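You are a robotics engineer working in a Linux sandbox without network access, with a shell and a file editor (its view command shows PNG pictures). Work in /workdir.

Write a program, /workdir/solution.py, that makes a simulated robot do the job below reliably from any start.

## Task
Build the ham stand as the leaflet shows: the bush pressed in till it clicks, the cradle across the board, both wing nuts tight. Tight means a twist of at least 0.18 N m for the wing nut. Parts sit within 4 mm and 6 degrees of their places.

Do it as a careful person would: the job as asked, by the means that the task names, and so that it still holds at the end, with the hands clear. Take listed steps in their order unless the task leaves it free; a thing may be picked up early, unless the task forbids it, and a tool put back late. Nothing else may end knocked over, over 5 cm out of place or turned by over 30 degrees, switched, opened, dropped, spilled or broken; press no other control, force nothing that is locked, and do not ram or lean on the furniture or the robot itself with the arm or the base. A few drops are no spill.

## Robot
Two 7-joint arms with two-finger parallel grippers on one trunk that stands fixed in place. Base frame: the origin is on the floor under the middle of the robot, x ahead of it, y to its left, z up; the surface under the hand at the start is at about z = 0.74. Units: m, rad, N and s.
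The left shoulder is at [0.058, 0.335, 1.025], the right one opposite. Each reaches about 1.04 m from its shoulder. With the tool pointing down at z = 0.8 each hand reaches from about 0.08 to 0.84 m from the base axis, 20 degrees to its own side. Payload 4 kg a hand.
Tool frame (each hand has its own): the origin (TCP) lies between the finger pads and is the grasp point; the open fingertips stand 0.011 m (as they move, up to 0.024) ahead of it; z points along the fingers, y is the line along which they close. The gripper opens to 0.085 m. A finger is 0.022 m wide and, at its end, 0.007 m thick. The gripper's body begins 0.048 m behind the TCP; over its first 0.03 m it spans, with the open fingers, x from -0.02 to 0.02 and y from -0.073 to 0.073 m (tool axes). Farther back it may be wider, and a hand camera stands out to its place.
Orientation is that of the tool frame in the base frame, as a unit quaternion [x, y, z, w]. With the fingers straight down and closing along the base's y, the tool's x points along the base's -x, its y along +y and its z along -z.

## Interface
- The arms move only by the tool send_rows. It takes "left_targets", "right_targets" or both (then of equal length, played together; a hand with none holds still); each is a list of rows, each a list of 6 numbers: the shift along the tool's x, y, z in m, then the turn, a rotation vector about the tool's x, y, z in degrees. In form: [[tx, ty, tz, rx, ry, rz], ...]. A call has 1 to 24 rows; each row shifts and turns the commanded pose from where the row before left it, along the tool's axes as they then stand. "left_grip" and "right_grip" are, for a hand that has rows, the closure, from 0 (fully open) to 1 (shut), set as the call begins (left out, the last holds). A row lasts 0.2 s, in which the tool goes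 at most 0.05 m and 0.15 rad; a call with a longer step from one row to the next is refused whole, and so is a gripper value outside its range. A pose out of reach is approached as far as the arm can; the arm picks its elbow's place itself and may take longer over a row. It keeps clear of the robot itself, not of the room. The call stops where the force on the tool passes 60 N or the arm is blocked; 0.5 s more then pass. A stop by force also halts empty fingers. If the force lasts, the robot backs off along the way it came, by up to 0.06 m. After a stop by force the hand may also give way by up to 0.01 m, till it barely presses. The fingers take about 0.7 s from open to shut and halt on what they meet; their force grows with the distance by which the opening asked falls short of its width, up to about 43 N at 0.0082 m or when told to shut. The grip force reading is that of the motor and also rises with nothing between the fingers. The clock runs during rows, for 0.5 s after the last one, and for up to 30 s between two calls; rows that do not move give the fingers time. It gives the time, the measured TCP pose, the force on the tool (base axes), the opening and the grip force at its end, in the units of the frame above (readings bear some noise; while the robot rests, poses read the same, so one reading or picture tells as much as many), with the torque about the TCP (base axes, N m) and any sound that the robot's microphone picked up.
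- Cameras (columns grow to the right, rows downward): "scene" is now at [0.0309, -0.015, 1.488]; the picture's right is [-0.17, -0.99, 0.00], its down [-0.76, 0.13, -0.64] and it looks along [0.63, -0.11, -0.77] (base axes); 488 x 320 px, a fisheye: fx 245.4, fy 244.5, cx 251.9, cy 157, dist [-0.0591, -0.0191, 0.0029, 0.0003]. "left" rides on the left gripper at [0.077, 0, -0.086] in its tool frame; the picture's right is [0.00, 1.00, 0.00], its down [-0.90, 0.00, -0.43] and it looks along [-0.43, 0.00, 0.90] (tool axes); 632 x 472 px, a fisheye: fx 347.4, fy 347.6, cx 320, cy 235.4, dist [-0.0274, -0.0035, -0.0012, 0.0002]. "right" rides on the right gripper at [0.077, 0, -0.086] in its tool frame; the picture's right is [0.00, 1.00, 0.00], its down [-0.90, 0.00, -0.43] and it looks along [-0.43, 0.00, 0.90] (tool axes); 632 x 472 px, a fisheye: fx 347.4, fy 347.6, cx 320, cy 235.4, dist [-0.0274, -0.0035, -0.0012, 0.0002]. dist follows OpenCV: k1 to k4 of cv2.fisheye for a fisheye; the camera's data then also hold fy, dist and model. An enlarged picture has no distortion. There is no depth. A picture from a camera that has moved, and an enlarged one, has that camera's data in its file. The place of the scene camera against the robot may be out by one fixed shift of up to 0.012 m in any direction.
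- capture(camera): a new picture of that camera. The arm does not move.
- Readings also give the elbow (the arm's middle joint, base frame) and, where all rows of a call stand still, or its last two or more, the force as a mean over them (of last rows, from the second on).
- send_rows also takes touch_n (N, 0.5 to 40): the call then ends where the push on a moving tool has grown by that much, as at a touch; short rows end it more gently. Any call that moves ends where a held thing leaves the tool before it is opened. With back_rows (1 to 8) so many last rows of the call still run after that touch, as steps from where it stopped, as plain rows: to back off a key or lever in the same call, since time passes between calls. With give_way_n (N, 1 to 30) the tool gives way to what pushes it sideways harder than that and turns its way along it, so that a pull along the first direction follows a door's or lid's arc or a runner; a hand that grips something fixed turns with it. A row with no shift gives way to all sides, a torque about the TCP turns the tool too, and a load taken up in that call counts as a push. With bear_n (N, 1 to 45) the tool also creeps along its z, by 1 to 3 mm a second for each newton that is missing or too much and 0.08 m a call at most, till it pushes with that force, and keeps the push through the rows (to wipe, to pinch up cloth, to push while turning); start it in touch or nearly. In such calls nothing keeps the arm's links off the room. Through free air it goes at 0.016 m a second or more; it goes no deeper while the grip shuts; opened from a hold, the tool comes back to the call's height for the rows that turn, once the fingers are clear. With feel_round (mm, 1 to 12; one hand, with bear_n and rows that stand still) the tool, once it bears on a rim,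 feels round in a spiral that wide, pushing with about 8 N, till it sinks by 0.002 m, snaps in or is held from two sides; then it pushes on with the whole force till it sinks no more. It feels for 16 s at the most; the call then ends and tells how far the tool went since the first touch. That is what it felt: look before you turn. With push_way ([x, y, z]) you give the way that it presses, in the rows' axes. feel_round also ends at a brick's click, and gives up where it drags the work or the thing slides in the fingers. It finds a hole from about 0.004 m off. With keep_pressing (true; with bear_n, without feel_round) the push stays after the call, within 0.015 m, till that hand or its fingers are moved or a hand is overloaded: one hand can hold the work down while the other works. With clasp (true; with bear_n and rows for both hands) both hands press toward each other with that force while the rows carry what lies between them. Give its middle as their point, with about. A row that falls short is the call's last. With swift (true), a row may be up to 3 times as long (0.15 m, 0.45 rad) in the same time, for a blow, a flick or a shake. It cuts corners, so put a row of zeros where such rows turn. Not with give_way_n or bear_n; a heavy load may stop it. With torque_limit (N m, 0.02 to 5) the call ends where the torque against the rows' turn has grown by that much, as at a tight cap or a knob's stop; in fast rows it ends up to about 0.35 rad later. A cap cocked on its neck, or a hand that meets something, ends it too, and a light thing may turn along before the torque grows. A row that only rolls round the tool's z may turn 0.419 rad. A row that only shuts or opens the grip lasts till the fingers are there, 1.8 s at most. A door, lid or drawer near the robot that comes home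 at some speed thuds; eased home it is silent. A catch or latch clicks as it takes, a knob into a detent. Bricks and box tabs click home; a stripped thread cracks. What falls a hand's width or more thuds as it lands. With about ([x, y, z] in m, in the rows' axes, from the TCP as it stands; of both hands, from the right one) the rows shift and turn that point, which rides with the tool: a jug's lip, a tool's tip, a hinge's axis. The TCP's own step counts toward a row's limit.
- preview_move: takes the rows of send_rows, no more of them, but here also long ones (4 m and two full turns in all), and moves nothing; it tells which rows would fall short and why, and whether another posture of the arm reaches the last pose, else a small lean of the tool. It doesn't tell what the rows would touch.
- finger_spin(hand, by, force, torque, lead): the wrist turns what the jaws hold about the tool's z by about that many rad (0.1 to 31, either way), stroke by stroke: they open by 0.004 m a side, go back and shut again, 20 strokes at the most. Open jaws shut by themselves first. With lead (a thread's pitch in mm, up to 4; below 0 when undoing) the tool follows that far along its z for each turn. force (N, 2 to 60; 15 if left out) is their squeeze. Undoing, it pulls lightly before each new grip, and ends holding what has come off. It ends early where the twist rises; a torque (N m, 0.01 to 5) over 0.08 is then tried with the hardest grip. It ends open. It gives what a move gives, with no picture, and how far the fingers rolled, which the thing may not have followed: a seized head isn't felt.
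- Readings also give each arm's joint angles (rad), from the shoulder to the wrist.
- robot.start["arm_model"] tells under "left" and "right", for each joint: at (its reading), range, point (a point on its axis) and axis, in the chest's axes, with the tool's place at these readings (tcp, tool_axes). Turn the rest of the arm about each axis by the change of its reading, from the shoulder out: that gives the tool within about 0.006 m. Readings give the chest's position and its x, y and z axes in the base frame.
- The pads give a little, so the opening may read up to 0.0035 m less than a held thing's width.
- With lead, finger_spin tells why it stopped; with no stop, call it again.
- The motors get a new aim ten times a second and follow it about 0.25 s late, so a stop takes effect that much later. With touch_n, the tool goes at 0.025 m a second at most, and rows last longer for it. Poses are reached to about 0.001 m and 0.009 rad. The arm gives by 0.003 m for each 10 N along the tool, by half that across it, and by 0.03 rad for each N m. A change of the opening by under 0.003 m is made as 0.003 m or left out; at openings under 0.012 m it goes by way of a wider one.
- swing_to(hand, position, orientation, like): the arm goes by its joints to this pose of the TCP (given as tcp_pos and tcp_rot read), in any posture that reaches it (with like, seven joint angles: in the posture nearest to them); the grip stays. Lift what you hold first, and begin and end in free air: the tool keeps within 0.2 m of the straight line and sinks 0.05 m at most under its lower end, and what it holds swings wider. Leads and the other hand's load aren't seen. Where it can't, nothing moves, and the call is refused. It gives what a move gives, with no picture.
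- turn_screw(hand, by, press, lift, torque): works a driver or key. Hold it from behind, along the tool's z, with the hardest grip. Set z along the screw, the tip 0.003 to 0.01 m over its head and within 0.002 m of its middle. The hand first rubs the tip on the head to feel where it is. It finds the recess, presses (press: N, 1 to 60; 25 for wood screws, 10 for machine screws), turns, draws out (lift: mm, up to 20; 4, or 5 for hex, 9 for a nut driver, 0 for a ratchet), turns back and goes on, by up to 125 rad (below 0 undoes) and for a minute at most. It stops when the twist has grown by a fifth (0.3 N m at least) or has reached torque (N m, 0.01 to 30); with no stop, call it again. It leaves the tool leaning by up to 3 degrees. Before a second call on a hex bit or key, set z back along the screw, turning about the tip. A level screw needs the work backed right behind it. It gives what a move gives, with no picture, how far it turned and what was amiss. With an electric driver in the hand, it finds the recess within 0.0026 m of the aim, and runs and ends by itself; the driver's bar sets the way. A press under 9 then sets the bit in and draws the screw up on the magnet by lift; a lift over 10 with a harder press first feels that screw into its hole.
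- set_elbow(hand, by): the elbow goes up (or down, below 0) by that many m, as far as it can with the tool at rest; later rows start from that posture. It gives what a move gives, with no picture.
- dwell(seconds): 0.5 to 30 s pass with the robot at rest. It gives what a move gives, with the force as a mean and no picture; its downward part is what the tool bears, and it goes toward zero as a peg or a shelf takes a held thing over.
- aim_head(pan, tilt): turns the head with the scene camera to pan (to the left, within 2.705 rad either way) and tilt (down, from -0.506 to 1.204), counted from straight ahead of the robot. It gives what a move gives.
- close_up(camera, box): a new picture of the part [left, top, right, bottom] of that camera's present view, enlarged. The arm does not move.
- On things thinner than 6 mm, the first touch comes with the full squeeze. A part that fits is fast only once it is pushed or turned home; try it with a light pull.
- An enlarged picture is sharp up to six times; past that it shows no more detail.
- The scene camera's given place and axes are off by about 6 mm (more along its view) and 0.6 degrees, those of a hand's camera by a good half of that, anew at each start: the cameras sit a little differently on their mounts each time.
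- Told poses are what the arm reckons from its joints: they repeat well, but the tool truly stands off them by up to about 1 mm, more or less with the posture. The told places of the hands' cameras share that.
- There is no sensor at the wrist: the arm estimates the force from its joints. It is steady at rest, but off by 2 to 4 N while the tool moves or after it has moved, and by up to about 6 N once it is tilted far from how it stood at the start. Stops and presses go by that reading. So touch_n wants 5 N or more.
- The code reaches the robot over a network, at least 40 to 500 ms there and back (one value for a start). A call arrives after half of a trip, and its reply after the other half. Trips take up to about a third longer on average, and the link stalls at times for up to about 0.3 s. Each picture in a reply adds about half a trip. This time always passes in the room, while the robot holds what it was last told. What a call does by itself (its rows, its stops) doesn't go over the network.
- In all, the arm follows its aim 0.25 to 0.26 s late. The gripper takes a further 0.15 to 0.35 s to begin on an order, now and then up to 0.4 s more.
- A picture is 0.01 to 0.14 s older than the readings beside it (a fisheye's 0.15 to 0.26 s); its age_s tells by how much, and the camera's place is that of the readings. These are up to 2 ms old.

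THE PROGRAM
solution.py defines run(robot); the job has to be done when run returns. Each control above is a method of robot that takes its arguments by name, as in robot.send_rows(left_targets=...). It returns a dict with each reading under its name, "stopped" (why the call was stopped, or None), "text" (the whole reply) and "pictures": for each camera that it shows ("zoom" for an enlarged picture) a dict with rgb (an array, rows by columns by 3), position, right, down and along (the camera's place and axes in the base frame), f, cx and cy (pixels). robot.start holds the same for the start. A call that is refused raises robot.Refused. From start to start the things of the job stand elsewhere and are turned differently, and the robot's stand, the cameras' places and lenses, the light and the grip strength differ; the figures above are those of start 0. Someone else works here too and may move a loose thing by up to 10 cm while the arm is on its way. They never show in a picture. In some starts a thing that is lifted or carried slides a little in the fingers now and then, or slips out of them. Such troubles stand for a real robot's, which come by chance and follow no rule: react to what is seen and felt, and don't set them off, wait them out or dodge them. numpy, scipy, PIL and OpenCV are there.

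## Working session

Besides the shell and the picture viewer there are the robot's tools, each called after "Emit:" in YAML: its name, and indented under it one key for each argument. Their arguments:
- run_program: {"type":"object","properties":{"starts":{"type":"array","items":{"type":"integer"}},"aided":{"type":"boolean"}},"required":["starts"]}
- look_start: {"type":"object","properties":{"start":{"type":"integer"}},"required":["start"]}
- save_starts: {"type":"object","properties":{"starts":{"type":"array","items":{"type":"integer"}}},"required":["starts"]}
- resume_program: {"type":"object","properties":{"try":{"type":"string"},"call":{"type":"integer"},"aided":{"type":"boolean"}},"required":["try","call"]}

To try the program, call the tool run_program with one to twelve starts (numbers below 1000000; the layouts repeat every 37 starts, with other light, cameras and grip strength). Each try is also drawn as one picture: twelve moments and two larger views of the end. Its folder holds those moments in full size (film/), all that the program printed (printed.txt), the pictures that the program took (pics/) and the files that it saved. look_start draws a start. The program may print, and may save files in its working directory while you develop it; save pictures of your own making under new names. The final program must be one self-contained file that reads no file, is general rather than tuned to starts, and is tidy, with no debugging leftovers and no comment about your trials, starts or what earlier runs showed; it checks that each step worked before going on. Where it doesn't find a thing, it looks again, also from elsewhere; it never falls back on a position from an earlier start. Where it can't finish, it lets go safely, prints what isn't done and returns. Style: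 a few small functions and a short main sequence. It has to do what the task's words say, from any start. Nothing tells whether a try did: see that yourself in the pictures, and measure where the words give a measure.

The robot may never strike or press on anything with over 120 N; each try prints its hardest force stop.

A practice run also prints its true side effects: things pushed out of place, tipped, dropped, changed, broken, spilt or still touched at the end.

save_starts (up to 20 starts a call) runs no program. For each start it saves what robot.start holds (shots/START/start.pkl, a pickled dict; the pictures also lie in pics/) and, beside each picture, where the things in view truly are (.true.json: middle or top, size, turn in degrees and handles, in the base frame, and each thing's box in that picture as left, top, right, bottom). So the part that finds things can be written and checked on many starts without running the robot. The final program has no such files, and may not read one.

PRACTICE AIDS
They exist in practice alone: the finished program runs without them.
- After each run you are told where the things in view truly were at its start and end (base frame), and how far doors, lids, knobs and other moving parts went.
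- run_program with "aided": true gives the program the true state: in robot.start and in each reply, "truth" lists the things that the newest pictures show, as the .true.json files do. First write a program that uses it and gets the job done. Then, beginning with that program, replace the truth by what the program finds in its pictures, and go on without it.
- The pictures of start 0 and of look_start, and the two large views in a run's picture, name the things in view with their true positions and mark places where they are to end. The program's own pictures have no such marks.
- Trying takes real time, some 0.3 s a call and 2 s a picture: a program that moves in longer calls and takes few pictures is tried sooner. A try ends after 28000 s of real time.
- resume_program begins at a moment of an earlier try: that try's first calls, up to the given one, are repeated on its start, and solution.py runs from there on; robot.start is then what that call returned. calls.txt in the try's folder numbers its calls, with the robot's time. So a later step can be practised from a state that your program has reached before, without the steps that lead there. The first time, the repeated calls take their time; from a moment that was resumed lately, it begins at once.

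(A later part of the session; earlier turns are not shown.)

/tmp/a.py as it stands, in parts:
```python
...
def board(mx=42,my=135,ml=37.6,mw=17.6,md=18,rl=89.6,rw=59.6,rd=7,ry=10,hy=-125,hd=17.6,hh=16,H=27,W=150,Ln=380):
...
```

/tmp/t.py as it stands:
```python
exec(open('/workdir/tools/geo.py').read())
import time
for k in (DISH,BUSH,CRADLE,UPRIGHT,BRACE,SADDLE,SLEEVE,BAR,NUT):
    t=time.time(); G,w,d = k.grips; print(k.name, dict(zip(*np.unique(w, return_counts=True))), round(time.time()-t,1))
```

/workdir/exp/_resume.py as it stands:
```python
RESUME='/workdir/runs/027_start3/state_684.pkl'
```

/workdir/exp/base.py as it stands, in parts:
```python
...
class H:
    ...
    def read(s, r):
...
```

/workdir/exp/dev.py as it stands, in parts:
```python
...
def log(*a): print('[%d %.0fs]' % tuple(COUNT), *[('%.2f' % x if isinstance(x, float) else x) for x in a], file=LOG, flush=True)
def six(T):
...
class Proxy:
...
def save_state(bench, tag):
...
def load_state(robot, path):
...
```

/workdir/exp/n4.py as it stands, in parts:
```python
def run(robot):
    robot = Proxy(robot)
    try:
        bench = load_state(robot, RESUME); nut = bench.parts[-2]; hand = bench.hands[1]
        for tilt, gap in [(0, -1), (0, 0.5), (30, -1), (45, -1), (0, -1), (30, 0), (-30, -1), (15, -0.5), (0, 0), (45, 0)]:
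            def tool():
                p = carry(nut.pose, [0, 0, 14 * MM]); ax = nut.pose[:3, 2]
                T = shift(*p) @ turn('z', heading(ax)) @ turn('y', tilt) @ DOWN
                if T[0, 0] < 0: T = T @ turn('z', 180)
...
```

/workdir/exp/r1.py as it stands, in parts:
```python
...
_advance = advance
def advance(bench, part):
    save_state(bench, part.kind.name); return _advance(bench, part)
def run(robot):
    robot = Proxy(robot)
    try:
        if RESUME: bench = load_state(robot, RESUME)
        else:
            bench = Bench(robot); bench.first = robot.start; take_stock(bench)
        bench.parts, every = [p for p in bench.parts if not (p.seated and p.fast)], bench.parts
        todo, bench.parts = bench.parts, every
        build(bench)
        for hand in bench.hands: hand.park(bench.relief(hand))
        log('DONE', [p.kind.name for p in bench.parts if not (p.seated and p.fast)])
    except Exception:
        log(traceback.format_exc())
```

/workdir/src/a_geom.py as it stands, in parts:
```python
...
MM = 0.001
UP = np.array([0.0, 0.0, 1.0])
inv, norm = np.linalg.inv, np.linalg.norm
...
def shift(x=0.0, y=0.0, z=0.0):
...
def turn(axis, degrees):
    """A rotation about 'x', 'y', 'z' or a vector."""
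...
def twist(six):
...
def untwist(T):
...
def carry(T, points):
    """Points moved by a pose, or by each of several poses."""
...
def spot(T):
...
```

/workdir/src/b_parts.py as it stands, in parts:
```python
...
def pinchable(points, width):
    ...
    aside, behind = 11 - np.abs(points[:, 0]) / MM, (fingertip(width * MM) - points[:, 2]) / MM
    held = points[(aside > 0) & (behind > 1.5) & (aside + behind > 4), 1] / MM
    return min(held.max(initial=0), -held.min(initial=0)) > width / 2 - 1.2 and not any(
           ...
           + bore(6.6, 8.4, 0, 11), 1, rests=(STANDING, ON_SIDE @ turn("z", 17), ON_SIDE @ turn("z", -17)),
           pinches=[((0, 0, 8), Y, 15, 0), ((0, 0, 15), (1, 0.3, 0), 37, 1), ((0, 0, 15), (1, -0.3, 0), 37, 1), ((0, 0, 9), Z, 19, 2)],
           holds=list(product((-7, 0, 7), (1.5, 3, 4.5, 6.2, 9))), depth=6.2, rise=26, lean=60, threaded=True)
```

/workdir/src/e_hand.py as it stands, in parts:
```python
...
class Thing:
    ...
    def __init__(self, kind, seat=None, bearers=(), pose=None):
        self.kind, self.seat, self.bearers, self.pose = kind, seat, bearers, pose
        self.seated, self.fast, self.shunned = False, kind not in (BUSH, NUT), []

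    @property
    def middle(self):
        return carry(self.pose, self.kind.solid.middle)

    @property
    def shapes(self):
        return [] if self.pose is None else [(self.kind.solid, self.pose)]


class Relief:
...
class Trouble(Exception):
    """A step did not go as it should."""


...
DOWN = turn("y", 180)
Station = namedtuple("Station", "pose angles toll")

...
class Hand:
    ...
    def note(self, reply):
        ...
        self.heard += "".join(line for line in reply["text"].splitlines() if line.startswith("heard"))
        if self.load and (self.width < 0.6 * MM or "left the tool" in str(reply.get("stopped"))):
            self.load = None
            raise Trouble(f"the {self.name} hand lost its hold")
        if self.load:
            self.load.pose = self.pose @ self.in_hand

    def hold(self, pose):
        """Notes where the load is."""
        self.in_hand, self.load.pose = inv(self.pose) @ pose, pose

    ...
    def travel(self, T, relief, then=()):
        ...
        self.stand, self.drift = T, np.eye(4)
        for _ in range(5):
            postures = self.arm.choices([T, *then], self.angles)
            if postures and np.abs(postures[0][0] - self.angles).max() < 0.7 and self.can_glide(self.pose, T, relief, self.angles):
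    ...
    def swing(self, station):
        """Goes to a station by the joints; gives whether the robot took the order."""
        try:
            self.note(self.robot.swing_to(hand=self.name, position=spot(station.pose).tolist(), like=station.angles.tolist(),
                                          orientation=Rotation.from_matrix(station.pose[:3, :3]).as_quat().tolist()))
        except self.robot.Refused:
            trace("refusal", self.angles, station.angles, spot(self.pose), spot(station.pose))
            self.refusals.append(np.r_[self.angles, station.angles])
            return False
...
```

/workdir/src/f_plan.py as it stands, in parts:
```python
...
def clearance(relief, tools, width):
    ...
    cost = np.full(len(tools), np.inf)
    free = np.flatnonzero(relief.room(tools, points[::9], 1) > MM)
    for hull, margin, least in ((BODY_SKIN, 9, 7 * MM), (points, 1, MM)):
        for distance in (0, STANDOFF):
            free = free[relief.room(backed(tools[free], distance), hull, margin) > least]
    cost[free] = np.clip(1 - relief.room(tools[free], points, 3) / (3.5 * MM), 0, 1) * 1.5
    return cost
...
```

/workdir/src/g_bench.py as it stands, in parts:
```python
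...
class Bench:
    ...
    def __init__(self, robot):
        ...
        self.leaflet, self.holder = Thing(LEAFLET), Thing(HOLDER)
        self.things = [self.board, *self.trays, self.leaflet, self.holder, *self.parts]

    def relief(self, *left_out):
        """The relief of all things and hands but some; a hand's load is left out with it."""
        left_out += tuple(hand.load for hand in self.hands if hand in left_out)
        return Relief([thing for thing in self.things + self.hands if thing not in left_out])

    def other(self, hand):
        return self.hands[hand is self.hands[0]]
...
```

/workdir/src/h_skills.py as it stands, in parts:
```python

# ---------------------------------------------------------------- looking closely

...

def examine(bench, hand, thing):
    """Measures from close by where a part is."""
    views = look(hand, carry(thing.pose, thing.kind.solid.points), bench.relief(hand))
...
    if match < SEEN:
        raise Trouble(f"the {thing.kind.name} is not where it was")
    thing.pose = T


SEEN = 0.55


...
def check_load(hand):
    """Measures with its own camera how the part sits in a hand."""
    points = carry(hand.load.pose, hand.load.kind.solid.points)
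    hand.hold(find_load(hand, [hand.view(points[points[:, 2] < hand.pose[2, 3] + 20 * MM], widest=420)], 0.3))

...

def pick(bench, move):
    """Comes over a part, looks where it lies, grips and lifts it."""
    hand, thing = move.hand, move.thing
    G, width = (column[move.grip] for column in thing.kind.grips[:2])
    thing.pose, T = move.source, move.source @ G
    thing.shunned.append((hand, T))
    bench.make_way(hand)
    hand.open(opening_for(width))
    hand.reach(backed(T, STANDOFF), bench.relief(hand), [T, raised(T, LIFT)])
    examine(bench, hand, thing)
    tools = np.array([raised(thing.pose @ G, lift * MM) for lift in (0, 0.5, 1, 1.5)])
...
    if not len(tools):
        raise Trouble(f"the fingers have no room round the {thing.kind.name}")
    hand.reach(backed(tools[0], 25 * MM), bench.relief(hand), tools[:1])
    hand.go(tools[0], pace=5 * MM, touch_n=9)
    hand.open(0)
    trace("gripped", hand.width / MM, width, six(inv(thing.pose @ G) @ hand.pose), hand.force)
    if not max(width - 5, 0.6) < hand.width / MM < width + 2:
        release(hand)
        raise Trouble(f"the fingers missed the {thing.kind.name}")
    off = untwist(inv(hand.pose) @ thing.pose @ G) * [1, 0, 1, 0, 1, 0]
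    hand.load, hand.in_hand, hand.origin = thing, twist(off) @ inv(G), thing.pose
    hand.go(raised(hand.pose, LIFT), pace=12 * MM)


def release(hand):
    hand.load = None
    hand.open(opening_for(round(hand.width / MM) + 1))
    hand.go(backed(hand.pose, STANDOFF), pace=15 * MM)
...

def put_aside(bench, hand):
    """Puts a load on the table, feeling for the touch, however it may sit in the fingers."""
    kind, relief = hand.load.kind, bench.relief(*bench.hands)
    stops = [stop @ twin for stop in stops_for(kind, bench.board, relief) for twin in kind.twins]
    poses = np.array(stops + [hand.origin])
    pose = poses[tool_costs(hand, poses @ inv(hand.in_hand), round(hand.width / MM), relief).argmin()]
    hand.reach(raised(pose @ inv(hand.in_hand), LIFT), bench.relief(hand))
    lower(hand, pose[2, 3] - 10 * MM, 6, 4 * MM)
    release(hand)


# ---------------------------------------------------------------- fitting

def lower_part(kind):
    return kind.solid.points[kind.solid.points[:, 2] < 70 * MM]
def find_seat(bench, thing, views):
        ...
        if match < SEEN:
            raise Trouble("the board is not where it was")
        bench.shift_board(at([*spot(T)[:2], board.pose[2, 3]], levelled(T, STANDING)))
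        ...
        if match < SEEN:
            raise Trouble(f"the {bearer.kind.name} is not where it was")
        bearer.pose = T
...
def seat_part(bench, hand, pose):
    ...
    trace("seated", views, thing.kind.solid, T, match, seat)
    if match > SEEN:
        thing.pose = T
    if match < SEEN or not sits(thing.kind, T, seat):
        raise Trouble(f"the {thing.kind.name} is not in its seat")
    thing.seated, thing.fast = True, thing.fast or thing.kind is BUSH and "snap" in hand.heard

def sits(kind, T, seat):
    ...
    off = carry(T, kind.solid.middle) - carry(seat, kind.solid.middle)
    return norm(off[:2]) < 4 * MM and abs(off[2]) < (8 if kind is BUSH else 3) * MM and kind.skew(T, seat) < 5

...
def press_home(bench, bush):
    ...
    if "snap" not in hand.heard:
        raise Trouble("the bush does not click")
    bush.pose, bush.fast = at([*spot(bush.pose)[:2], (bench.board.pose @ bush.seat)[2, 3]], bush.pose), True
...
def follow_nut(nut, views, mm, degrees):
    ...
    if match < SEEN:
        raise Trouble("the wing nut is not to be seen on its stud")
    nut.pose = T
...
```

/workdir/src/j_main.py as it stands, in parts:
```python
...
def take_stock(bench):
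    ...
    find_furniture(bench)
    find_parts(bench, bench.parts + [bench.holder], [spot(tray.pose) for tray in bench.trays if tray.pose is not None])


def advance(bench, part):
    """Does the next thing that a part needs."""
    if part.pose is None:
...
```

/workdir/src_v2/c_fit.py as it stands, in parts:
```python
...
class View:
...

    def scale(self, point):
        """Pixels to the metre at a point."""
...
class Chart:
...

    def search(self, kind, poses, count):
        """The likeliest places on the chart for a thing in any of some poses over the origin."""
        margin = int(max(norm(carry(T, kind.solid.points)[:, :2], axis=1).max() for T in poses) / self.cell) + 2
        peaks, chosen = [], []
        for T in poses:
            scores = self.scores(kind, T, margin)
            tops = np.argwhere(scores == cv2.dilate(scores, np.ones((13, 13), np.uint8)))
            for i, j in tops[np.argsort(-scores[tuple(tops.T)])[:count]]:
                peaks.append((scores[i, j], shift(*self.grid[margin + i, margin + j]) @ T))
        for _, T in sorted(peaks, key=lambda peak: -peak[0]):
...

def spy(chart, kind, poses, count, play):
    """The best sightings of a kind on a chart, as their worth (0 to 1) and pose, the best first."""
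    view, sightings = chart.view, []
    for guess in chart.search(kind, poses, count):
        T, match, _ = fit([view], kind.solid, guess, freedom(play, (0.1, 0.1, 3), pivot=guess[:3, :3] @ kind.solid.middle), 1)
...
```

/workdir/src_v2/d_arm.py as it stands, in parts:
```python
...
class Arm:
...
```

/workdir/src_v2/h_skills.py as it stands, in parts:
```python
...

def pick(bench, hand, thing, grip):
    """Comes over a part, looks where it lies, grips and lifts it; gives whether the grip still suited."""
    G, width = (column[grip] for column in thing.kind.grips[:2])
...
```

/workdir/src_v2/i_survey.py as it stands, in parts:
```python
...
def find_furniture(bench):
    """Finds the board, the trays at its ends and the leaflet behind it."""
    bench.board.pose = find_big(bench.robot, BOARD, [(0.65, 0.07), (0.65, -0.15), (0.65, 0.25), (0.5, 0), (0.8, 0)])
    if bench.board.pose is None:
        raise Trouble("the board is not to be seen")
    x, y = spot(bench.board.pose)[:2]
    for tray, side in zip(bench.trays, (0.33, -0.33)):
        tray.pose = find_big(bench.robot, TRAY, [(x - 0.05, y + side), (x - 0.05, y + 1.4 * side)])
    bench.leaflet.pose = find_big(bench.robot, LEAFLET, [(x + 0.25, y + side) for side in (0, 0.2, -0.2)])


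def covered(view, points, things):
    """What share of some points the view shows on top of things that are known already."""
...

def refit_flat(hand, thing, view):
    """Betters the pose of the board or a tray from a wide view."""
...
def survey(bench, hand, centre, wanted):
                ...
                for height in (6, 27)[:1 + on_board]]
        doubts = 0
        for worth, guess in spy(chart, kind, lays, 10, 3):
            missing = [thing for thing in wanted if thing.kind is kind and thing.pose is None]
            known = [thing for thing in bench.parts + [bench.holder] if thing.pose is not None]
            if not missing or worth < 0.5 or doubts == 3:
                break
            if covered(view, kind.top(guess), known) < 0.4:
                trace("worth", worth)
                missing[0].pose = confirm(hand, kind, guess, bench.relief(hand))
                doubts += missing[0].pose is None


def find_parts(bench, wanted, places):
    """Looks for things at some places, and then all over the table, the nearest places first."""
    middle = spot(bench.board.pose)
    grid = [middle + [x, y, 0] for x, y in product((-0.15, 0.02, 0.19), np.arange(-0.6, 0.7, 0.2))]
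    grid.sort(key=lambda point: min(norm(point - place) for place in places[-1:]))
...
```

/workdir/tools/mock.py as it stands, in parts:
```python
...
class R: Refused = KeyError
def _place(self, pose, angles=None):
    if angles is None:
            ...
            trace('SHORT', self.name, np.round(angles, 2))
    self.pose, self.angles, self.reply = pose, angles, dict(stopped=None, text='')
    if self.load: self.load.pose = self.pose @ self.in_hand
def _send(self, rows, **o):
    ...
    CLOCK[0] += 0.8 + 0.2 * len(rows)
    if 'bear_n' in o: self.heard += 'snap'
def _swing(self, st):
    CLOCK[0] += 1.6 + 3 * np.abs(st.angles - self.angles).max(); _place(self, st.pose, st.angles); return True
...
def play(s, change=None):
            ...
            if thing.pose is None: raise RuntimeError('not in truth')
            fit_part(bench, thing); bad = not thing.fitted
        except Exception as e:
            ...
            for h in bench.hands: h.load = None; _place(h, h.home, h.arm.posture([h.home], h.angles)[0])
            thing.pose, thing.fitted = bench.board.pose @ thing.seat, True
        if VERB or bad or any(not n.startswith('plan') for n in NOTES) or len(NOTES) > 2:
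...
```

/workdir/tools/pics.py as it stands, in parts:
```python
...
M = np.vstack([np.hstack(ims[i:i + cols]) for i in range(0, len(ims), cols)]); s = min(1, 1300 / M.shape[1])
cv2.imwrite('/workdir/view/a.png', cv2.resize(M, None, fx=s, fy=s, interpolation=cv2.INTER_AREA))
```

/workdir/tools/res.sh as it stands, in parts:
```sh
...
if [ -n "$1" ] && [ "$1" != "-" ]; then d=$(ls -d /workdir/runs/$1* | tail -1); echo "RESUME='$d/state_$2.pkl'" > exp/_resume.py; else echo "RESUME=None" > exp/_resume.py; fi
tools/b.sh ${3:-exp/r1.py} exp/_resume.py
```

```bash
cd /workdir; python3 - <<'EOF'
import sys; sys.path.insert(0, 'tools')
from sub import *
sub('src/b_parts.py', '(aside > 0) & (behind > 1.5) & (aside + behind > 4)', '(aside > 0) & (behind > 4) & (aside + behind > 7)')
between('src/b_parts.py', '           pinches=[((0, 0, 8), Y, 15, 0)', None, '''           pinches=[((0, 0, 8), Y, 15, 0), ((0, 0, 9), Z, 19, 2)] + [((0, 0, 15), (1, y, 0), 37, 1) for y in (0.3, -0.3)],
           holds=list(product((-7, 0, 7), (2.5, 5, 8.2))), depth=6.2, rise=26, lean=60, threaded=True)
''')
sub('src/f_plan.py', 'points[::9], 1) > MM)', 'points[::9], 1) > -MM)')
sub('src/f_plan.py', '(points, 1, MM))', '(points, 1, -MM))')
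sub('src/f_plan.py', 'np.clip(1 - relief.room(tools[free], points, 3) / (3.5 * MM), 0, 1) * 1.5', 'np.clip(1 - relief.room(tools[free], points, 3) / (3.5 * MM), 0, 1.2) * 1.5')
open('exp/n5.py', 'w').write('''
def run(robot):
    robot = Proxy(robot)
    try:
        bench = load_state(robot, RESUME); advance(bench, bench.parts[-2]); save_state(bench, 'end')
    except Exception:
        log(traceback.format_exc()[-200:])
''')
EOF
python3 /tmp/t.py; tools/res.sh 027 684 exp/n5.py
```

```text
dish {np.int64(56): np.int64(288)} 0.5
bush {np.int64(30): np.int64(576)} 0.5
cradle {np.int64(4): np.int64(450), np.int64(22): np.int64(736)} 1.3
upright {np.int64(16): np.int64(314), np.int64(56): np.int64(409)} 1.9
brace {np.int64(12): np.int64(552), np.int64(58): np.int64(320), np.int64(79): np.int64(452)} 1.2
saddle {np.int64(50): np.int64(256)} 0.5
sleeve {np.int64(15): np.int64(1152), np.int64(30): np.int64(576)} 1.6
bar {np.int64(22): np.int64(352)} 0.4
wing nut {np.int64(15): np.int64(432), np.int64(19): np.int64(56), np.int64(37): np.int64(528)} 0.9
```

Emit:
resume_program:
  try: "027_start3"
  call: 684
  aided: true

```text
start 3: the program ran to its end; ended at 1168 s after 37 calls; force stops 0; side effects: none; picture: runs/029_start3/film.png
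truly, at the start (base frame, m): ham stand board middle [0.675, 0.02, 0.753], turned -90.0 degrees; upright middle [0.626, 0.418, 0.752], turned -93.0 degrees; spacer sleeve middle [0.554, 0.273, 0.759], turned -93.0 degrees; upright middle [0.622, 0.332, 0.752], turned -93.0 degrees; spacer sleeve middle [0.684, 0.267, 0.759], turned -93.0 degrees; brace panel middle [0.603, -0.275, 0.758], turned 116.0 degrees; hoof saddle middle [0.723, -0.259, 0.757], turned -90.0 degrees; clamp bar middle [0.723, -0.327, 0.756], turned -90.0 degrees; hip cradle middle [0.723, -0.393, 0.783], turned -90.0 degrees; drip dish middle [0.603, -0.383, 0.754], turned 0.0 degrees; wing nut middle [0.52, -0.256, 0.754], turned -90.0 degrees; wing nut middle [0.522, -0.309, 0.751], turned 12.0 degrees; swivel bush middle [0.497, -0.363, 0.755], turned 63.0 degrees; green spares tray middle [0.638, -0.325, 0.751], turned -90.0 degrees; green parts tray middle [0.628, 0.354, 0.746], turned -93.0 degrees; ham stand leaflet middle [0.96, 0.025, 0.873], turned -96.0 degrees
truly, at the end (base frame, m): ham stand board middle [0.675, 0.02, 0.753], turned -90.0 degrees; upright middle [0.717, 0.154, 0.867], turned -90.0 degrees; spacer sleeve middle [0.721, 0.155, 0.948], turned 25.0 degrees; upright middle [0.633, 0.154, 0.867], turned 90.0 degrees; spacer sleeve middle [0.63, 0.154, 0.948], turned -113.0 degrees; brace panel middle [0.675, 0.154, 0.876], turned -90.0 degrees; hoof saddle middle [0.675, 0.155, 0.92], turned -90.0 degrees; clamp bar middle [0.675, 0.154, 0.967], turned -90.0 degrees; hip cradle middle [0.675, -0.106, 0.797], turned -90.0 degrees; drip dish middle [0.676, 0.031, 0.771], turned -90.0 degrees; wing nut middle [0.52, -0.256, 0.754], turned -90.0 degrees; wing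 nut middle [0.72, 0.154, 0.987], turned 152.0 degrees; swivel bush middle [0.675, -0.105, 0.765], turned -151.0 degrees; ham stand leaflet middle [0.96, 0.025, 0.873], turned -96.0 degrees; green parts tray middle [0.628, 0.354, 0.746], turned -93.0 degrees
```

```bash
cd /workdir; tools/lg.sh 029 0 220 | grep -v "match 0\.[0-6]"
```

```text
[685 1116s] plan wing nut right 37 693 True 6.80 0.30 89.85
[693 1126s] v001 measure wing nut match 0.91 moved [-0.01 1.1 0.41] [0. 0. 0.31] at [ 523.6 -299.3 751.6]
[693 1126s] v002 measure wing nut match 0.90 moved [0.06 0.77 1.08] [-10.32 31.79 0.16] at [ 523.7 -299.6 752.2]
[696 1134s] gripped 37.60 37 [ 0.14 -0.45 -0.91 0.05 0.04 0.25] [-1.1 -0.3 1. ]
[697 1135s] REFUSED swing_to it found no way there; nothing moved
[697 1135s] refusal [ 0.07 0.69 0.05 1.75 -0.04 0.71 -1.27] [ 0.3 0.15 -0. 1.94 1.5 -0.45 0. ] [ 0.53 -0.31 0.8 ] [ 0.57 -0.03 1.15]
[697 1135s] REFUSED swing_to it found no way there; nothing moved
[697 1135s] refusal [ 0.07 0.69 0.05 1.75 -0.04 0.71 -1.27] [-0.26 0.09 -0. 2.01 1.5 -0.45 0. ] [ 0.53 -0.31 0.8 ] [ 0.63 -0.34 1.15]
[697 1135s] REFUSED swing_to it found no way there; nothing moved
[697 1135s] refusal [ 0.07 0.69 0.05 1.75 -0.04 0.71 -1.27] [-0.26 0.09 -0. 2.01 1.5 -0.45 -2. ] [ 0.53 -0.31 0.8 ] [ 0.63 -0.34 1.15]
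[701 1147s] v005 load wing nut match 0.92 moved [-0.28 -1.27 -1.06] [-1.2 -0.19 0.3 ] at [ 718.3 152.9 1005.5] ((0.91), (131.80)) ((0.93), (136.77))
[701 1147s] vantage left 4.94 [-0.07 0.18 0.14] [-0.25 0.7 -0.67]
[708 1155s] v006 load wing nut match 0.90 moved [0.43 0. 2.02] [0.02 0.31 0.78] at [ 718.7 152.9 1007.6] ((0.90), (243.21)) ((0.90), (243.44))
[708 1155s] v007 bearer upright match 0.82 moved [-1.11 -1.02 -0.52] [ 0.17 -0.3 0. ] at [717.1 153.9 750.6]
[708 1155s] span 0.00 [[ 0.96 -1.43 1.94]]
[710 1160s] peck [0. 0. 0.] [-0.3 0.49 0.52 0.28 0.13 0.14] [ 1.3 0.2 -0.7] None
[711 1161s] down [-0.36 0.67 0.51 0.64 0.16 0.14] [ 1.2 -0.3 2.8] None
[718 1168s] v008 seated wing nut match 0.96 moved [ 0.45 -0.26 -0.15] [ 0.13 -0.1 1.85] at [719.9 152.7 976.2]
[718 1168s] STATE end
```

```bash
cd /workdir; python3 - <<'EOF'
import sys; sys.path.insert(0, 'tools')
from sub import *
E, H = 'src/e_hand.py', 'src/h_skills.py'
sub(E, '''    """A step did not go as it should."""
''', '''    """A step did not go as it should, and some things may not be where they are thought to be."""

    def __init__(self, what, *doubts):
        super().__init__(what)
        self.doubts = doubts
''')
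sub(E, '''        self.seated, self.fast, self.shunned = False, kind not in (BUSH, NUT), []

''', '''        self.seated, self.fast, self.shunned = False, kind not in (BUSH, NUT), []

    @property
    def done(self):
        return self.seated and self.fast

    @property
    def points(self):
        return carry(self.pose, self.kind.solid.points)

''')
between(E, '        if self.load and (self.width', '    def hold', '''        if self.load:
            self.load.pose = self.pose @ self.in_hand
            if self.width < EMPTY or "left the tool" in str(reply.get("stopped")):
                raise Trouble(f"the {self.load.kind.name} slipped", self.load)

''')
sub(E, 'Station = namedtuple', 'EMPTY = 0.6 * MM\nStation = namedtuple')
sub(E, 'for _ in range(5):\n            postures', 'for _ in range(12):\n            postures')
sub(E, '''        """Goes to a station by the joints; gives whether the robot took the order."""
''', '''        """Goes to a station by the joints; gives whether the robot took the order."""
        trace("swing", self.name, self.angles, station.angles)
''')
sub(E, '''            trace("refusal", self.angles, station.angles, spot(self.pose), spot(station.pose))
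''', '')
between(H, 'def examine', 'SEEN = ', '''def examine(bench, hand, thing):
    """Measures from close by where a part is; gives the pictures."""
    views = look(hand, thing.points, bench.relief(hand))
    T, match, _ = identify(views, thing.kind, thing.pose, bench.relief(thing, *bench.hands))
    if match < SEEN:
        raise Trouble(f"the {thing.kind.name} is not where it was", thing)
    thing.pose = T
    return views


''')
sub(H, '''    points = carry(hand.load.pose, hand.load.kind.solid.points)
''', '''    points = hand.load.points
''')
between(H, 'def pick(bench', 'def release', '''def pick(bench, move):
    """Comes over a part, looks where it lies, grips and lifts it; gives whether the grip still suited."""
    hand, thing = move.hand, move.thing
    G, width = (column[move.grip] for column in thing.kind.grips[:2])
    thing.pose, T = move.source, move.source @ G
    thing.shunned.append((hand, T))
    bench.make_way(hand)
    hand.open(opening_for(width))
    hand.reach(backed(T, STANDOFF), bench.relief(hand), [T, raised(T, LIFT)])
    examine(bench, hand, thing)
    tools = np.array([raised(thing.pose @ G, lift * MM) for lift in (0, 0.5, 1, 1.5)])
    tools = tools[np.isfinite(clearance(bench.relief(hand, thing), tools, width))]
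    if not len(tools) or swivel(thing.pose, move.source) > 20:
        return False
    hand.reach(backed(tools[0], 25 * MM), bench.relief(hand), tools[:1])
    if not hand.glide(tools[0], pace=5 * MM, touch_n=9):
        raise Trouble(f"something is in the way to the {thing.kind.name}", thing)
    hand.open(0)
    trace("gripped", hand.width / MM, width, six(inv(thing.pose @ G) @ hand.pose), hand.force)
    if not max((width - 5) * MM, EMPTY) < hand.width < (width + 2) * MM:
        release(hand)
        raise Trouble(f"the fingers missed the {thing.kind.name}", thing)
    off = untwist(inv(hand.pose) @ thing.pose @ G) * [1, 0, 1, 0, 1, 0]
    hand.load, hand.in_hand, hand.origin = thing, twist(off) @ inv(G), thing.pose
    hand.go(raised(hand.pose, LIFT), pace=12 * MM)
    return True


''')
between(H, 'def put_aside', '# ------', '''def put_aside(bench, hand):
    """Puts a load on the table or back where it lay, feeling for the touch, however it may sit in the fingers."""
    kind, relief = hand.load.kind, bench.relief(*bench.hands)
    poses = np.array([stop @ twin for stop in stops_for(kind, bench.board, relief) for twin in kind.twins] + [hand.origin])
    tools = poses @ inv(hand.in_hand)
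    for i in [*np.argsort(tool_costs(hand, tools, round(hand.width / MM), relief))[:3], -1]:
        bench.make_way(hand)
        if hand.travel(raised(tools[i], LIFT), bench.relief(hand), [tools[i]]):
            lower(hand, poses[i, 2, 3] - 10 * MM, 6, 4 * MM)
            return release(hand)
    raise Trouble(f"there is nowhere to put the {kind.name}")


''')
sub(H, 'raise Trouble("the board is not where it was")', 'raise Trouble("the board is not where it was", board)')
sub(H, 'raise Trouble(f"the {bearer.kind.name} is not where it was")', 'raise Trouble(f"the {bearer.kind.name} is not where it was", bearer)')
sub(H, '''    if match > SEEN:
        thing.pose = T
    if match < SEEN or not sits(thing.kind, T, seat):
        raise Trouble(f"the {thing.kind.name} is not in its seat")
    thing.seated, thing.fast = True,''', '''    if match < SEEN or not sits(thing.kind, T, seat):
        raise Trouble(f"the {thing.kind.name} is not in its seat", thing)
    thing.pose, thing.seated, thing.fast = T, True,''')
sub(H, 'and kind.skew(T, seat) < 5', 'and min(\n        kind.skew(T, seat @ seating) for seating in kind.seatings) < (16 if kind is NUT else 5)')
sub(H, 'raise Trouble("the bush does not click")', 'raise Trouble("the bush does not click", bush)')
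sub(H, 'raise Trouble("the wing nut is not to be seen on its stud")', 'raise Trouble("the wing nut is not to be seen on its stud", nut)')

C = 'src/c_fit.py'
sub(C, '''    def scale(self, point):''', '''    def cover(self, shapes):
        """The part of the picture that some solids take up (0 or 1)."""
        mask = np.zeros(self.rgb.shape[:2], np.float32)
        for solid, T in shapes:
            pixels = self.pixels(carry(T, solid.skin))
            mask[tuple(pixels[self.shows(pixels)].astype(int).T[::-1])] = 1
        return cv2.morphologyEx(mask, cv2.MORPH_CLOSE, np.ones((5, 5), np.uint8))

    def scale(self, point):''')
sub(C, '''    def search(self, kind, poses, count):
        """The likeliest places on the chart for a thing in any of some poses over the origin."""''', '''    def search(self, kind, poses, count, known):
        """The likeliest places on the chart, off some known solids, for a thing in any of some poses over the origin."""''')
sub(C, '''        peaks, chosen = [], []
        for T in poses:
            scores = self.scores(kind, T, margin)
''', '''        peaks, chosen, places = [], [], self.grid[margin:-margin, margin:-margin]
        free = 1 - self.view.sample(self.view.cover(known), self.view.pixels(places + carry(poses[0], kind.solid.middle)))
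        for T in poses:
            scores = self.scores(kind, T, margin) * (0.3 + 0.7 * free)
''')
sub(C, 'shift(*self.grid[margin + i, margin + j]) @ T', 'shift(*places[i, j]) @ T')
sub(C, 'def spy(chart, kind, poses, count, play):', 'def spy(chart, kind, poses, count, play, known=()):')
sub(C, 'chart.search(kind, poses, count):', 'chart.search(kind, poses, count, known):')
S = 'src/i_survey.py'
between(S, 'def covered', 'def refit_flat', '')
between(S, '        doubts = 0\n', 'def find_parts', '''        doubts = 0
        for worth, guess in spy(chart, kind, lays, 10, 3, known_parts(bench)):
            missing = [thing for thing in wanted if thing.kind is kind and thing.pose is None]
            trace("worth", kind.name, worth, spot(guess) / MM) if missing and (worth > 0.4 or not doubts) else None
            if not missing or worth < 0.5 or doubts == 3:
                break
            if view.sample(view.cover(known_parts(bench)), view.pixels(kind.top(guess))[None]).mean() < 0.4:
                missing[0].pose = confirm(hand, kind, guess, bench.relief(hand))
                doubts += missing[0].pose is None


def known_parts(bench):
    return [shape for thing in bench.parts + [bench.holder] for shape in thing.shapes]


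''')
open(S, 'a').write('''

def find_again(bench, thing):
    """Looks anew at a thing that is in doubt, and searches for it if it has gone."""
    if thing is bench.board:
        for hand in bench.hands:
            hand.park(bench.relief(hand))
        return find_furniture(bench)
    middle, hand = thing.middle, vantage(bench, bench.hands, thing.points, FROM_ASIDE)
    views = look(hand, thing.points, bench.relief(hand)) if hand else []
    found = views and identify(views, thing.kind, thing.pose, bench.relief(thing, *bench.hands))
    if found and found.match > SURE:
        thing.pose = found.pose
        near = norm(thing.middle - carry(bench.board.pose @ thing.seat, thing.kind.solid.middle)) < 12 * MM
        thing.seated = near and sits(thing.kind, thing.pose, find_seat(bench, thing, views))
    else:
        thing.pose, thing.seated = None, False
        find_parts(bench, [thing], [middle])
''')
between(S, '    bench.board.pose = find_big', '    for tray, side', '''    pose = find_big(bench.robot, BOARD, [(0.65, 0.07), (0.65, -0.15), (0.65, 0.25), (0.5, 0), (0.8, 0)])
    if pose is None:
        raise Trouble("the board is not to be seen")
    if bench.board.pose is None or norm(spot(pose) - spot(bench.board.pose)) > 15 * MM or swivel(pose, bench.board.pose) > 4:
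        bench.shift_board(pose)
    x, y = spot(pose)[:2]
''')
sub(H, 'abs(off[2]) < (8 if kind is BUSH else 3) * MM', '-(7 if kind is NUT else 3) * MM < off[2] < (8 if kind is BUSH else 3) * MM')
between('src/j_main.py', 'def advance', None, '''def advance(bench, part):
    """Does the next thing that a part needs."""
    if part.pose is None:
        find_parts(bench, [part], [spot(bench.board.pose)])
    if part.pose is None:
        raise Trouble(f"the {part.kind.name} is not to be seen")
    if part.seated:
        return (press_home if part.kind is BUSH else screw_down)(bench, part)
    move = next_move(bench, part)
    if pick(bench, move):
        (seat_part if move.seats else set_down)(bench, move.hand, move.goal)
        move.thing.shunned.clear()


def let_go(bench):
    """Empties the hands and takes them up from the things."""
    for hand in bench.hands:
        thing, hand.load = hand.load, None
        if thing:
            hand.open(0)
            hand.load = thing if hand.width > EMPTY else None
        if hand.load:
            put_aside(bench, hand)
        if bench.relief(hand).room(hand.pose[None], hand.hull(), 10)[0] < 10 * MM:
            hand.glide(backed(hand.pose, STANDOFF), pace=15 * MM, touch_n=12)


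def attempt(bench, step, *arguments):
    """Runs a step; notes the things that a mishap in it leaves in doubt."""
    try:
        step(bench, *arguments)
    except (Trouble, bench.robot.Refused) as trouble:
        print(f"Mishap: {trouble}.")
        trace("TROUBLE", trouble)
        bench.doubts += [thing for thing in getattr(trouble, "doubts", ()) if thing not in bench.doubts]
        bench.mishaps += 1


def next_step(bench):
    """Clears up after a mishap, or else goes on with the first part that is not done."""
    let_go(bench)
    if bench.doubts:
        find_again(bench, bench.doubts.pop(0))
    else:
        advance(bench, bench.undone[0])


def build(bench):
    for _ in range(100):
        if bench.undone and bench.mishaps < 25:
            attempt(bench, next_step)
''')
sub('src/g_bench.py', '''*self.parts]

''', '''*self.parts]
        self.doubts, self.mishaps = [], 0

    @property
    def undone(self):
        return [part for part in self.parts if not part.done]

''')
between('exp/r1.py', '        bench.parts, every', '        build(bench)', '')
sub('src/j_main.py', '''if tray.pose is not None])
''', '''if tray.pose is not None])
    cradle = next(part for part in bench.parts if part.kind is CRADLE)
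    if bench.holder.pose is None and cradle.pose is not None and cradle.pose[2, 2] > 0.9:
        bench.holder.pose = cradle.pose @ shift(z=-MM)
''')
# mock
M = 'tools/mock.py'
sub(M, '''def pick(bench, hand, thing, grip):
    WIDTH[0] = thing.kind.grips[1][grip]; return _pick(bench, hand, thing, grip)''', '''def pick(bench, move):
    WIDTH[0] = move.thing.kind.grips[1][move.grip]; return _pick(bench, move)
def identify(views, kind, guess, relief): return measure(views, kind, guess, relief, 3)
def screw_down(bench, nut):
    hand, midway = upright_over(bench, carry(nut.pose, FORK_DEPTH * UP), FORK)
    bench.make_way(hand); hand.open(FORK)
    hand.reach(backed(midway, LIFT), bench.relief(hand), [midway @ turn("z", roll) for roll in np.linspace(-STROKE, STROKE, 11)])
    if angle(midway[:3, 2], -UP) > 13: trace('WEAK', 'fork', hand.name, angle(midway[:3, 2], -UP))
    nut.fast = True''')
sub(M, "fit_part(bench, thing); bad = not thing.fitted", "for _ in range(6):\n                if not thing.done: advance(bench, thing)\n            bad = not thing.done")
sub(M, "thing.pose, thing.fitted = bench.board.pose @ thing.seat, True", "thing.pose, thing.seated, thing.fast = bench.board.pose @ thing.seat, True, True")
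sub(M, "    if 'bear_n' in o: self.heard += 'snap'", "    if 'bear_n' in o: self.heard += 'snap'\n    self.force = 0")
sub(M, "def _place(self", "def six(T): return 0\ndef _place(self")
sub(M, "self.pose, self.angles, self.reply = pose, angles,", "self.force = 0; self.pose, self.angles, self.reply = pose, angles,")
EOF
(timeout 550 python3 tools/mock.py 0 1 2 4 5 6 7 8 9 10 > /tmp/m1.txt 2>&1 & timeout 550 python3 tools/mock.py 11 12 13 14 15 16 17 18 19 3 > /tmp/m2.txt 2>&1; wait); cat /tmp/m1.txt /tmp/m2.txt | cut -c1-330
```

```text
start 0 [0.725 0.07  0.767]
  sleeve    67s cpu 4 |  left 15 283 True 1.5 15.0 15.0 | WEAK sleeve [0.11 0.24]
  sleeve    56s cpu 2 |  left 15 319 True 0.9 15.0 15.0 | WEAK sleeve [0.23 0.17]
  total 935 s, cpu 37
start 1 [0.575 0.07  0.767]
  wing nut  41s cpu 5 |  left 15 0 True inf 90.0 180.0 |  right 19 483 False 7.0 2.0 2.0 |  left 15 0 True inf 90.0 180.0 | FAIL Trouble('no hand can bring the wing nut to its place')
  total 905 s, cpu 30
start 2 [ 0.575 -0.03   0.767]
  upright    6s cpu 1 |  left 56 207 False 11.4 15.0 75.0 | noway 22 2 | FAIL Trouble('the left arm finds no free way')
  total 724 s, cpu 21
start 4 [0.625 0.07  0.767]
  total 976 s, cpu 25
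start 5 [0.625 0.17  0.767]
  upright   40s cpu 1 |  left 56 207 False 12.2 15.0 75.0 |  left 16 481 True 2.6 30.0 30.0 | noway 0 2 | FAIL Trouble('the left arm finds no free way')
  upright   35s cpu 1 |  left 56 207 False 12.2 15.0 75.0 |  left 16 481 True 2.6 30.0 30.0 | noway 0 2 | FAIL Trouble('the left arm finds no free way')
  sleeve    73s cpu 2 |  left 15 319 True 0.9 15.0 15.0 | WEAK sleeve [0.22 0.17]
  total 796 s, cpu 21
start 6 [0.575 0.12  0.767]
  total 914 s, cpu 22
start 7 [0.675 0.02  0.767]
  sleeve    66s cpu 2 |  left 15 319 True 1.0 15.0 15.0 | WEAK sleeve [0.2  0.17]
  total 906 s, cpu 24
start 8 [0.575 0.17  0.767]
  total 915 s, cpu 24
start 9 [0.625 0.02  0.767]
  upright    6s cpu 1 |  left 56 207 False 11.4 15.0 75.0 | noway 20 2 | FAIL Trouble('the left arm finds no free way')
  sleeve    68s cpu 2 |  left 15 319 True 0.9 15.0 15.0 | WEAK sleeve [0.23 0.17]
  total 760 s, cpu 21
start 10 [0.725 0.02  0.767]
  sleeve    62s cpu 2 |  left 15 259 True 1.9 30.0 30.0 | WEAK sleeve [0.19 0.16]
  sleeve    56s cpu 2 |  left 15 319 True 0.9 15.0 15.0 | WEAK sleeve [0.23 0.17]
  wing nut  78s cpu 1 |  right 37 957 True 7.5 0.3 90.0 | WEAK fork left 15.0
  total 876 s, cpu 20
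start 11 [0.675 0.07  0.767]
  upright    6s cpu 1 |  left 56 207 False 11.4 15.0 75.0 | noway 18 2 | FAIL Trouble('the left arm finds no free way')
  saddle    50s cpu 2 |  left 50 0 True inf 180.0 180.0 | plan bar right 22 5 False 3.2 0.0 0.0 |  left 50 0 True inf 180.0 180.0 | FAIL Trouble('no hand can bring the saddle to its place')
  sleeve    59s cpu 4 |  left 15 319 True 0.9 15.0 15.0 | WEAK sleeve [0.17 0.11]
  total 773 s, cpu 35
start 12 [0.675 0.02  0.767]
  sleeve    67s cpu 2 |  left 15 319 True 1.0 15.0 15.0 | WEAK sleeve [0.2  0.17]
  wing nut   0s cpu 2 |  left 15 0 True inf 90.0 180.0 | FAIL Trouble('no hand can bring the wing nut to its place')
  total 792 s, cpu 24
start 13 [0.625 0.07  0.767]
  sleeve    66s cpu 2 |  left 15 319 True 0.9 15.0 15.0 | WEAK sleeve [0.23 0.17]
  total 997 s, cpu 27
start 14 [ 0.625 -0.03   0.767]
  sleeve    59s cpu 2 |  left 15 319 True 0.9 15.0 15.0 | WEAK sleeve [0.23 0.17]
  wing nut  37s cpu 4 |  left 15 0 True inf 90.0 180.0 |  right 15 220 False 1.9 0.0 0.0 |  left 15 0 True inf 90.0 180.0 | FAIL Trouble('no hand can bring the wing nut to its place')
  total 800 s, cpu 23
start 15 [0.725 0.12  0.767]
  sleeve    61s cpu 2 |  left 15 319 True 1.3 15.0 15.0 | WEAK sleeve [0.19 0.3 ]
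  sleeve    54s cpu 2 |  left 15 319 True 0.9 15.0 15.0 | WEAK sleeve [0.23 0.17]
  total 976 s, cpu 26
start 16 [0.575 0.02  0.767]
  wing nut 178s cpu 6 |  left 15 0 True inf 90.0 180.0 |  right 37 650 False 3.2 15.0 15.0 |  right 37 994 False 24.7 60.0 60.0 |  left 37 960 True 6.8 0.3 90.0
  total 929 s, cpu 26
start 17 [0.625 0.17  0.767]
  upright   40s cpu 1 |  left 56 207 False 11.5 15.0 75.0 |  left 16 481 True 2.6 30.0 30.0 | noway 0 2 | FAIL Trouble('the left arm finds no free way')
  upright   34s cpu 1 |  left 56 207 False 11.5 15.0 75.0 |  left 16 481 True 2.6 30.0 30.0 | noway 0 2 | FAIL Trouble('the left arm finds no free way')
  sleeve    72s cpu 2 |  left 15 319 True 0.9 15.0 15.0 | WEAK sleeve [0.22 0.17]
  wing nut  79s cpu 2 |  left 15 202 True 3.0 15.0 15.0 | WEAK wing nut [0.09 0.31]
  total 752 s, cpu 20
start 18 [0.675 0.07  0.767]
  upright    6s cpu 1 |  left 56 207 False 11.4 15.0 75.0 | noway 16 2 | FAIL Trouble('the left arm finds no free way')
  sleeve    65s cpu 2 |  left 15 319 True 0.9 15.0 15.0 | WEAK sleeve [0.17 0.11]
  total 886 s, cpu 23
start 19 [0.725 0.12  0.767]
  sleeve    69s cpu 2 |  left 15 319 True 1.3 15.0 15.0 | WEAK sleeve [0.19 0.3 ]
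  sleeve    57s cpu 2 |  left 15 319 True 0.9 15.0 15.0 | WEAK sleeve [0.23 0.17]
  total 944 s, cpu 21
start 3 [0.675 0.02  0.767]
  sleeve    65s cpu 2 |  left 15 319 True 1.0 15.0 15.0 | WEAK sleeve [0.2  0.17]
  total 879 s, cpu 20
```

```bash
cd /workdir; cat > /tmp/d1.py <<'EOF'
import sys; sys.argv=['x']
exec(open('/workdir/tools/mock.py').read().split("if __name__")[0])
def upto(s, n):
    bench = setup(s)
    for hand in bench.hands: hand.park(bench.relief(hand))
    for t in bench.parts[:n]:
        for _ in range(6):
            if not t.done: advance(bench, t)
    return bench
EOF
cat > /tmp/d2.py <<'EOF'
exec(open('/tmp/d1.py').read())
_travel = Hand.travel
def travel(self, T, relief, then=()):
    ok = _travel(self, T, relief, then)
    if not ok:
        print('FAIL travel from', spot(self.pose), self.pose[:3,2], self.angles, '\n to', spot(T), T[:3,2], 'load', self.load is not None)
        post = self.arm.choices([T, *then], self.angles); print(post)
        st = self.exits(self.pose, self.angles, relief); print('starts', len(st), relief.room(self.pose[None], self.hull(), 3), relief.room(T[None], self.hull(), 3))
        for back, up in product((0, 0.05), (0, 0.03, 0.07, 0.12, 0.18, 0.25)):
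            P = self.withdrawn(backed(T, back), up); path = np.array([between(T, P, x) for x in np.linspace(0,1,12)])
            print(back, up, relief.room(P[None], self.hull(), 20), relief.room(path, self.hull(), 3).min(), self.arm.posture(path[:0:-1], post[0][0])[1])
        traceback.print_stack(limit=4)
    return ok
Hand.travel = travel
for s in (2, 5):
    try: upto(s, 5)
    except Trouble as e: print(s, e)
EOF
python3 /tmp/d2.py 2>&1 | cut -c1-250
```

```text
  File "<string>", line 46, in pick
  File "/workdir/src/h_skills.py", line 129, in pick
    hand.reach(backed(T, STANDOFF), bench.relief(hand), [T, raised(T, LIFT)])
  File "/workdir/src/e_hand.py", line 245, in reach
    if not self.travel(T, relief, then):
  File "/tmp/d2.py", line 12, in travel
    traceback.print_stack(limit=4)
  File "<string>", line 46, in pick
  File "/workdir/src/h_skills.py", line 129, in pick
    hand.reach(backed(T, STANDOFF), bench.relief(hand), [T, raised(T, LIFT)])
  File "/workdir/src/e_hand.py", line 245, in reach
    if not self.travel(T, relief, then):
  File "/tmp/d2.py", line 12, in travel
    traceback.print_stack(limit=4)
FAIL travel from [0.551 0.105 0.851] [ 1. -0. -0.] [ 1.217  1.345  0.381  2.229 -1.013 -1.445 -0.536] 
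 to [0.518 0.37  0.815] [-0.258  0.018 -0.966] load False
[(array([ 0.26 ,  0.867,  0.579,  1.486, -0.393,  1.18 ,  0.473]), np.float64(0.07615435494667716)), (array([ 0.468,  1.05 ,  1.058,  1.486,  2.379, -1.363, -2.376]), np.float64(0.8791523068870053))]
starts 1 [0.064] [0.052]
0 0 [0.036] 0.05203718 0.07615435494667716
0 0.03 [0.066] 0.05203718 0.07615435494667716
0 0.07 [0.106] 0.05203718 0.07615435494667716
0 0.12 [0.156] 0.05203718 0.07615435494667716
0 0.18 [0.216] 0.05203718 0.08113316774405109
0 0.25 [0.286] 0.05203718 0.7639031041590045
0.05 0 [0.084] 0.05203718 0.07615435494667716
0.05 0.03 [0.114] 0.05203718 0.07615435494667716
0.05 0.07 [0.154] 0.05203718 0.07615435494667716
0.05 0.12 [0.204] 0.05203718 0.07806533658836784
0.05 0.18 [0.264] 0.05203718 0.5394473231855569
0.05 0.25 [0.334] 0.05203718 inf
2 the left arm finds no free way
FAIL travel from [0.475 0.163 0.856] [-0.    -0.966 -0.259] [-0.635  1.1   -0.483  1.871 -0.951  1.04   2.712] 
 to [0.517 0.1   0.902] [-0.5   -0.    -0.866] load False
[(array([ 0.36 ,  0.987,  0.   ,  0.862, -0.181,  1.785, -0.353]), np.float64(0.5691763159880834)), (array([ 0.053,  1.13 , -0.973,  0.862, -2.647, -1.849,  2.375]), np.float64(2.61085490453051))]
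starts 12 [0.086] [0.136]
0 0 [-0.085] 0.1359685 0.5691763159880834
0 0.03 [-0.055] 0.1359685 1.083065215341362
0 0.07 [-0.015] 0.1359685 inf
0 0.12 [0.035] 0.1359685 inf
0 0.18 [0.084] 0.00091546774 inf
0 0.25 [0.154] -0.01480633 inf
0.05 0 [0.033] 0.11764628 inf
0.05 0.03 [0.062] 0.12612015 inf
0.05 0.07 [0.094] 0.008818746 inf
0.05 0.12 [0.072] 0.0008867979 inf
0.05 0.18 [0.127] 0.0048519373 inf
0.05 0.25 [0.226] -0.029660642 inf
5 the left arm finds no free way
```

```bash
cd /workdir; cat > /tmp/d3.py <<'EOF'
exec(open('/tmp/d1.py').read())
ims=[]
for s in (1,11,12,14,16,9):
    b = setup(s); r = b.relief(*b.hands); c = spot(b.trays[0].pose if b.trays[0].pose[1,3]<0 else b.trays[1].pose)
    i,j = r.cells(c); m = r.maps[0][i-150:i+150, j-200:j+200]
    im = cv2.applyColorMap(np.clip((m-0.74)/0.03*255,0,255).astype(np.uint8), cv2.COLORMAP_TURBO)[::-1,::-1,::-1].copy(); cv2.putText(im,str(s),(5,20),0,0.7,(255,255,255),2); ims.append(im)
sheet('/workdir/view/a.png', ims, 3, 1.1)
EOF
python3 /tmp/d3.py
```

```text
(no output)
```

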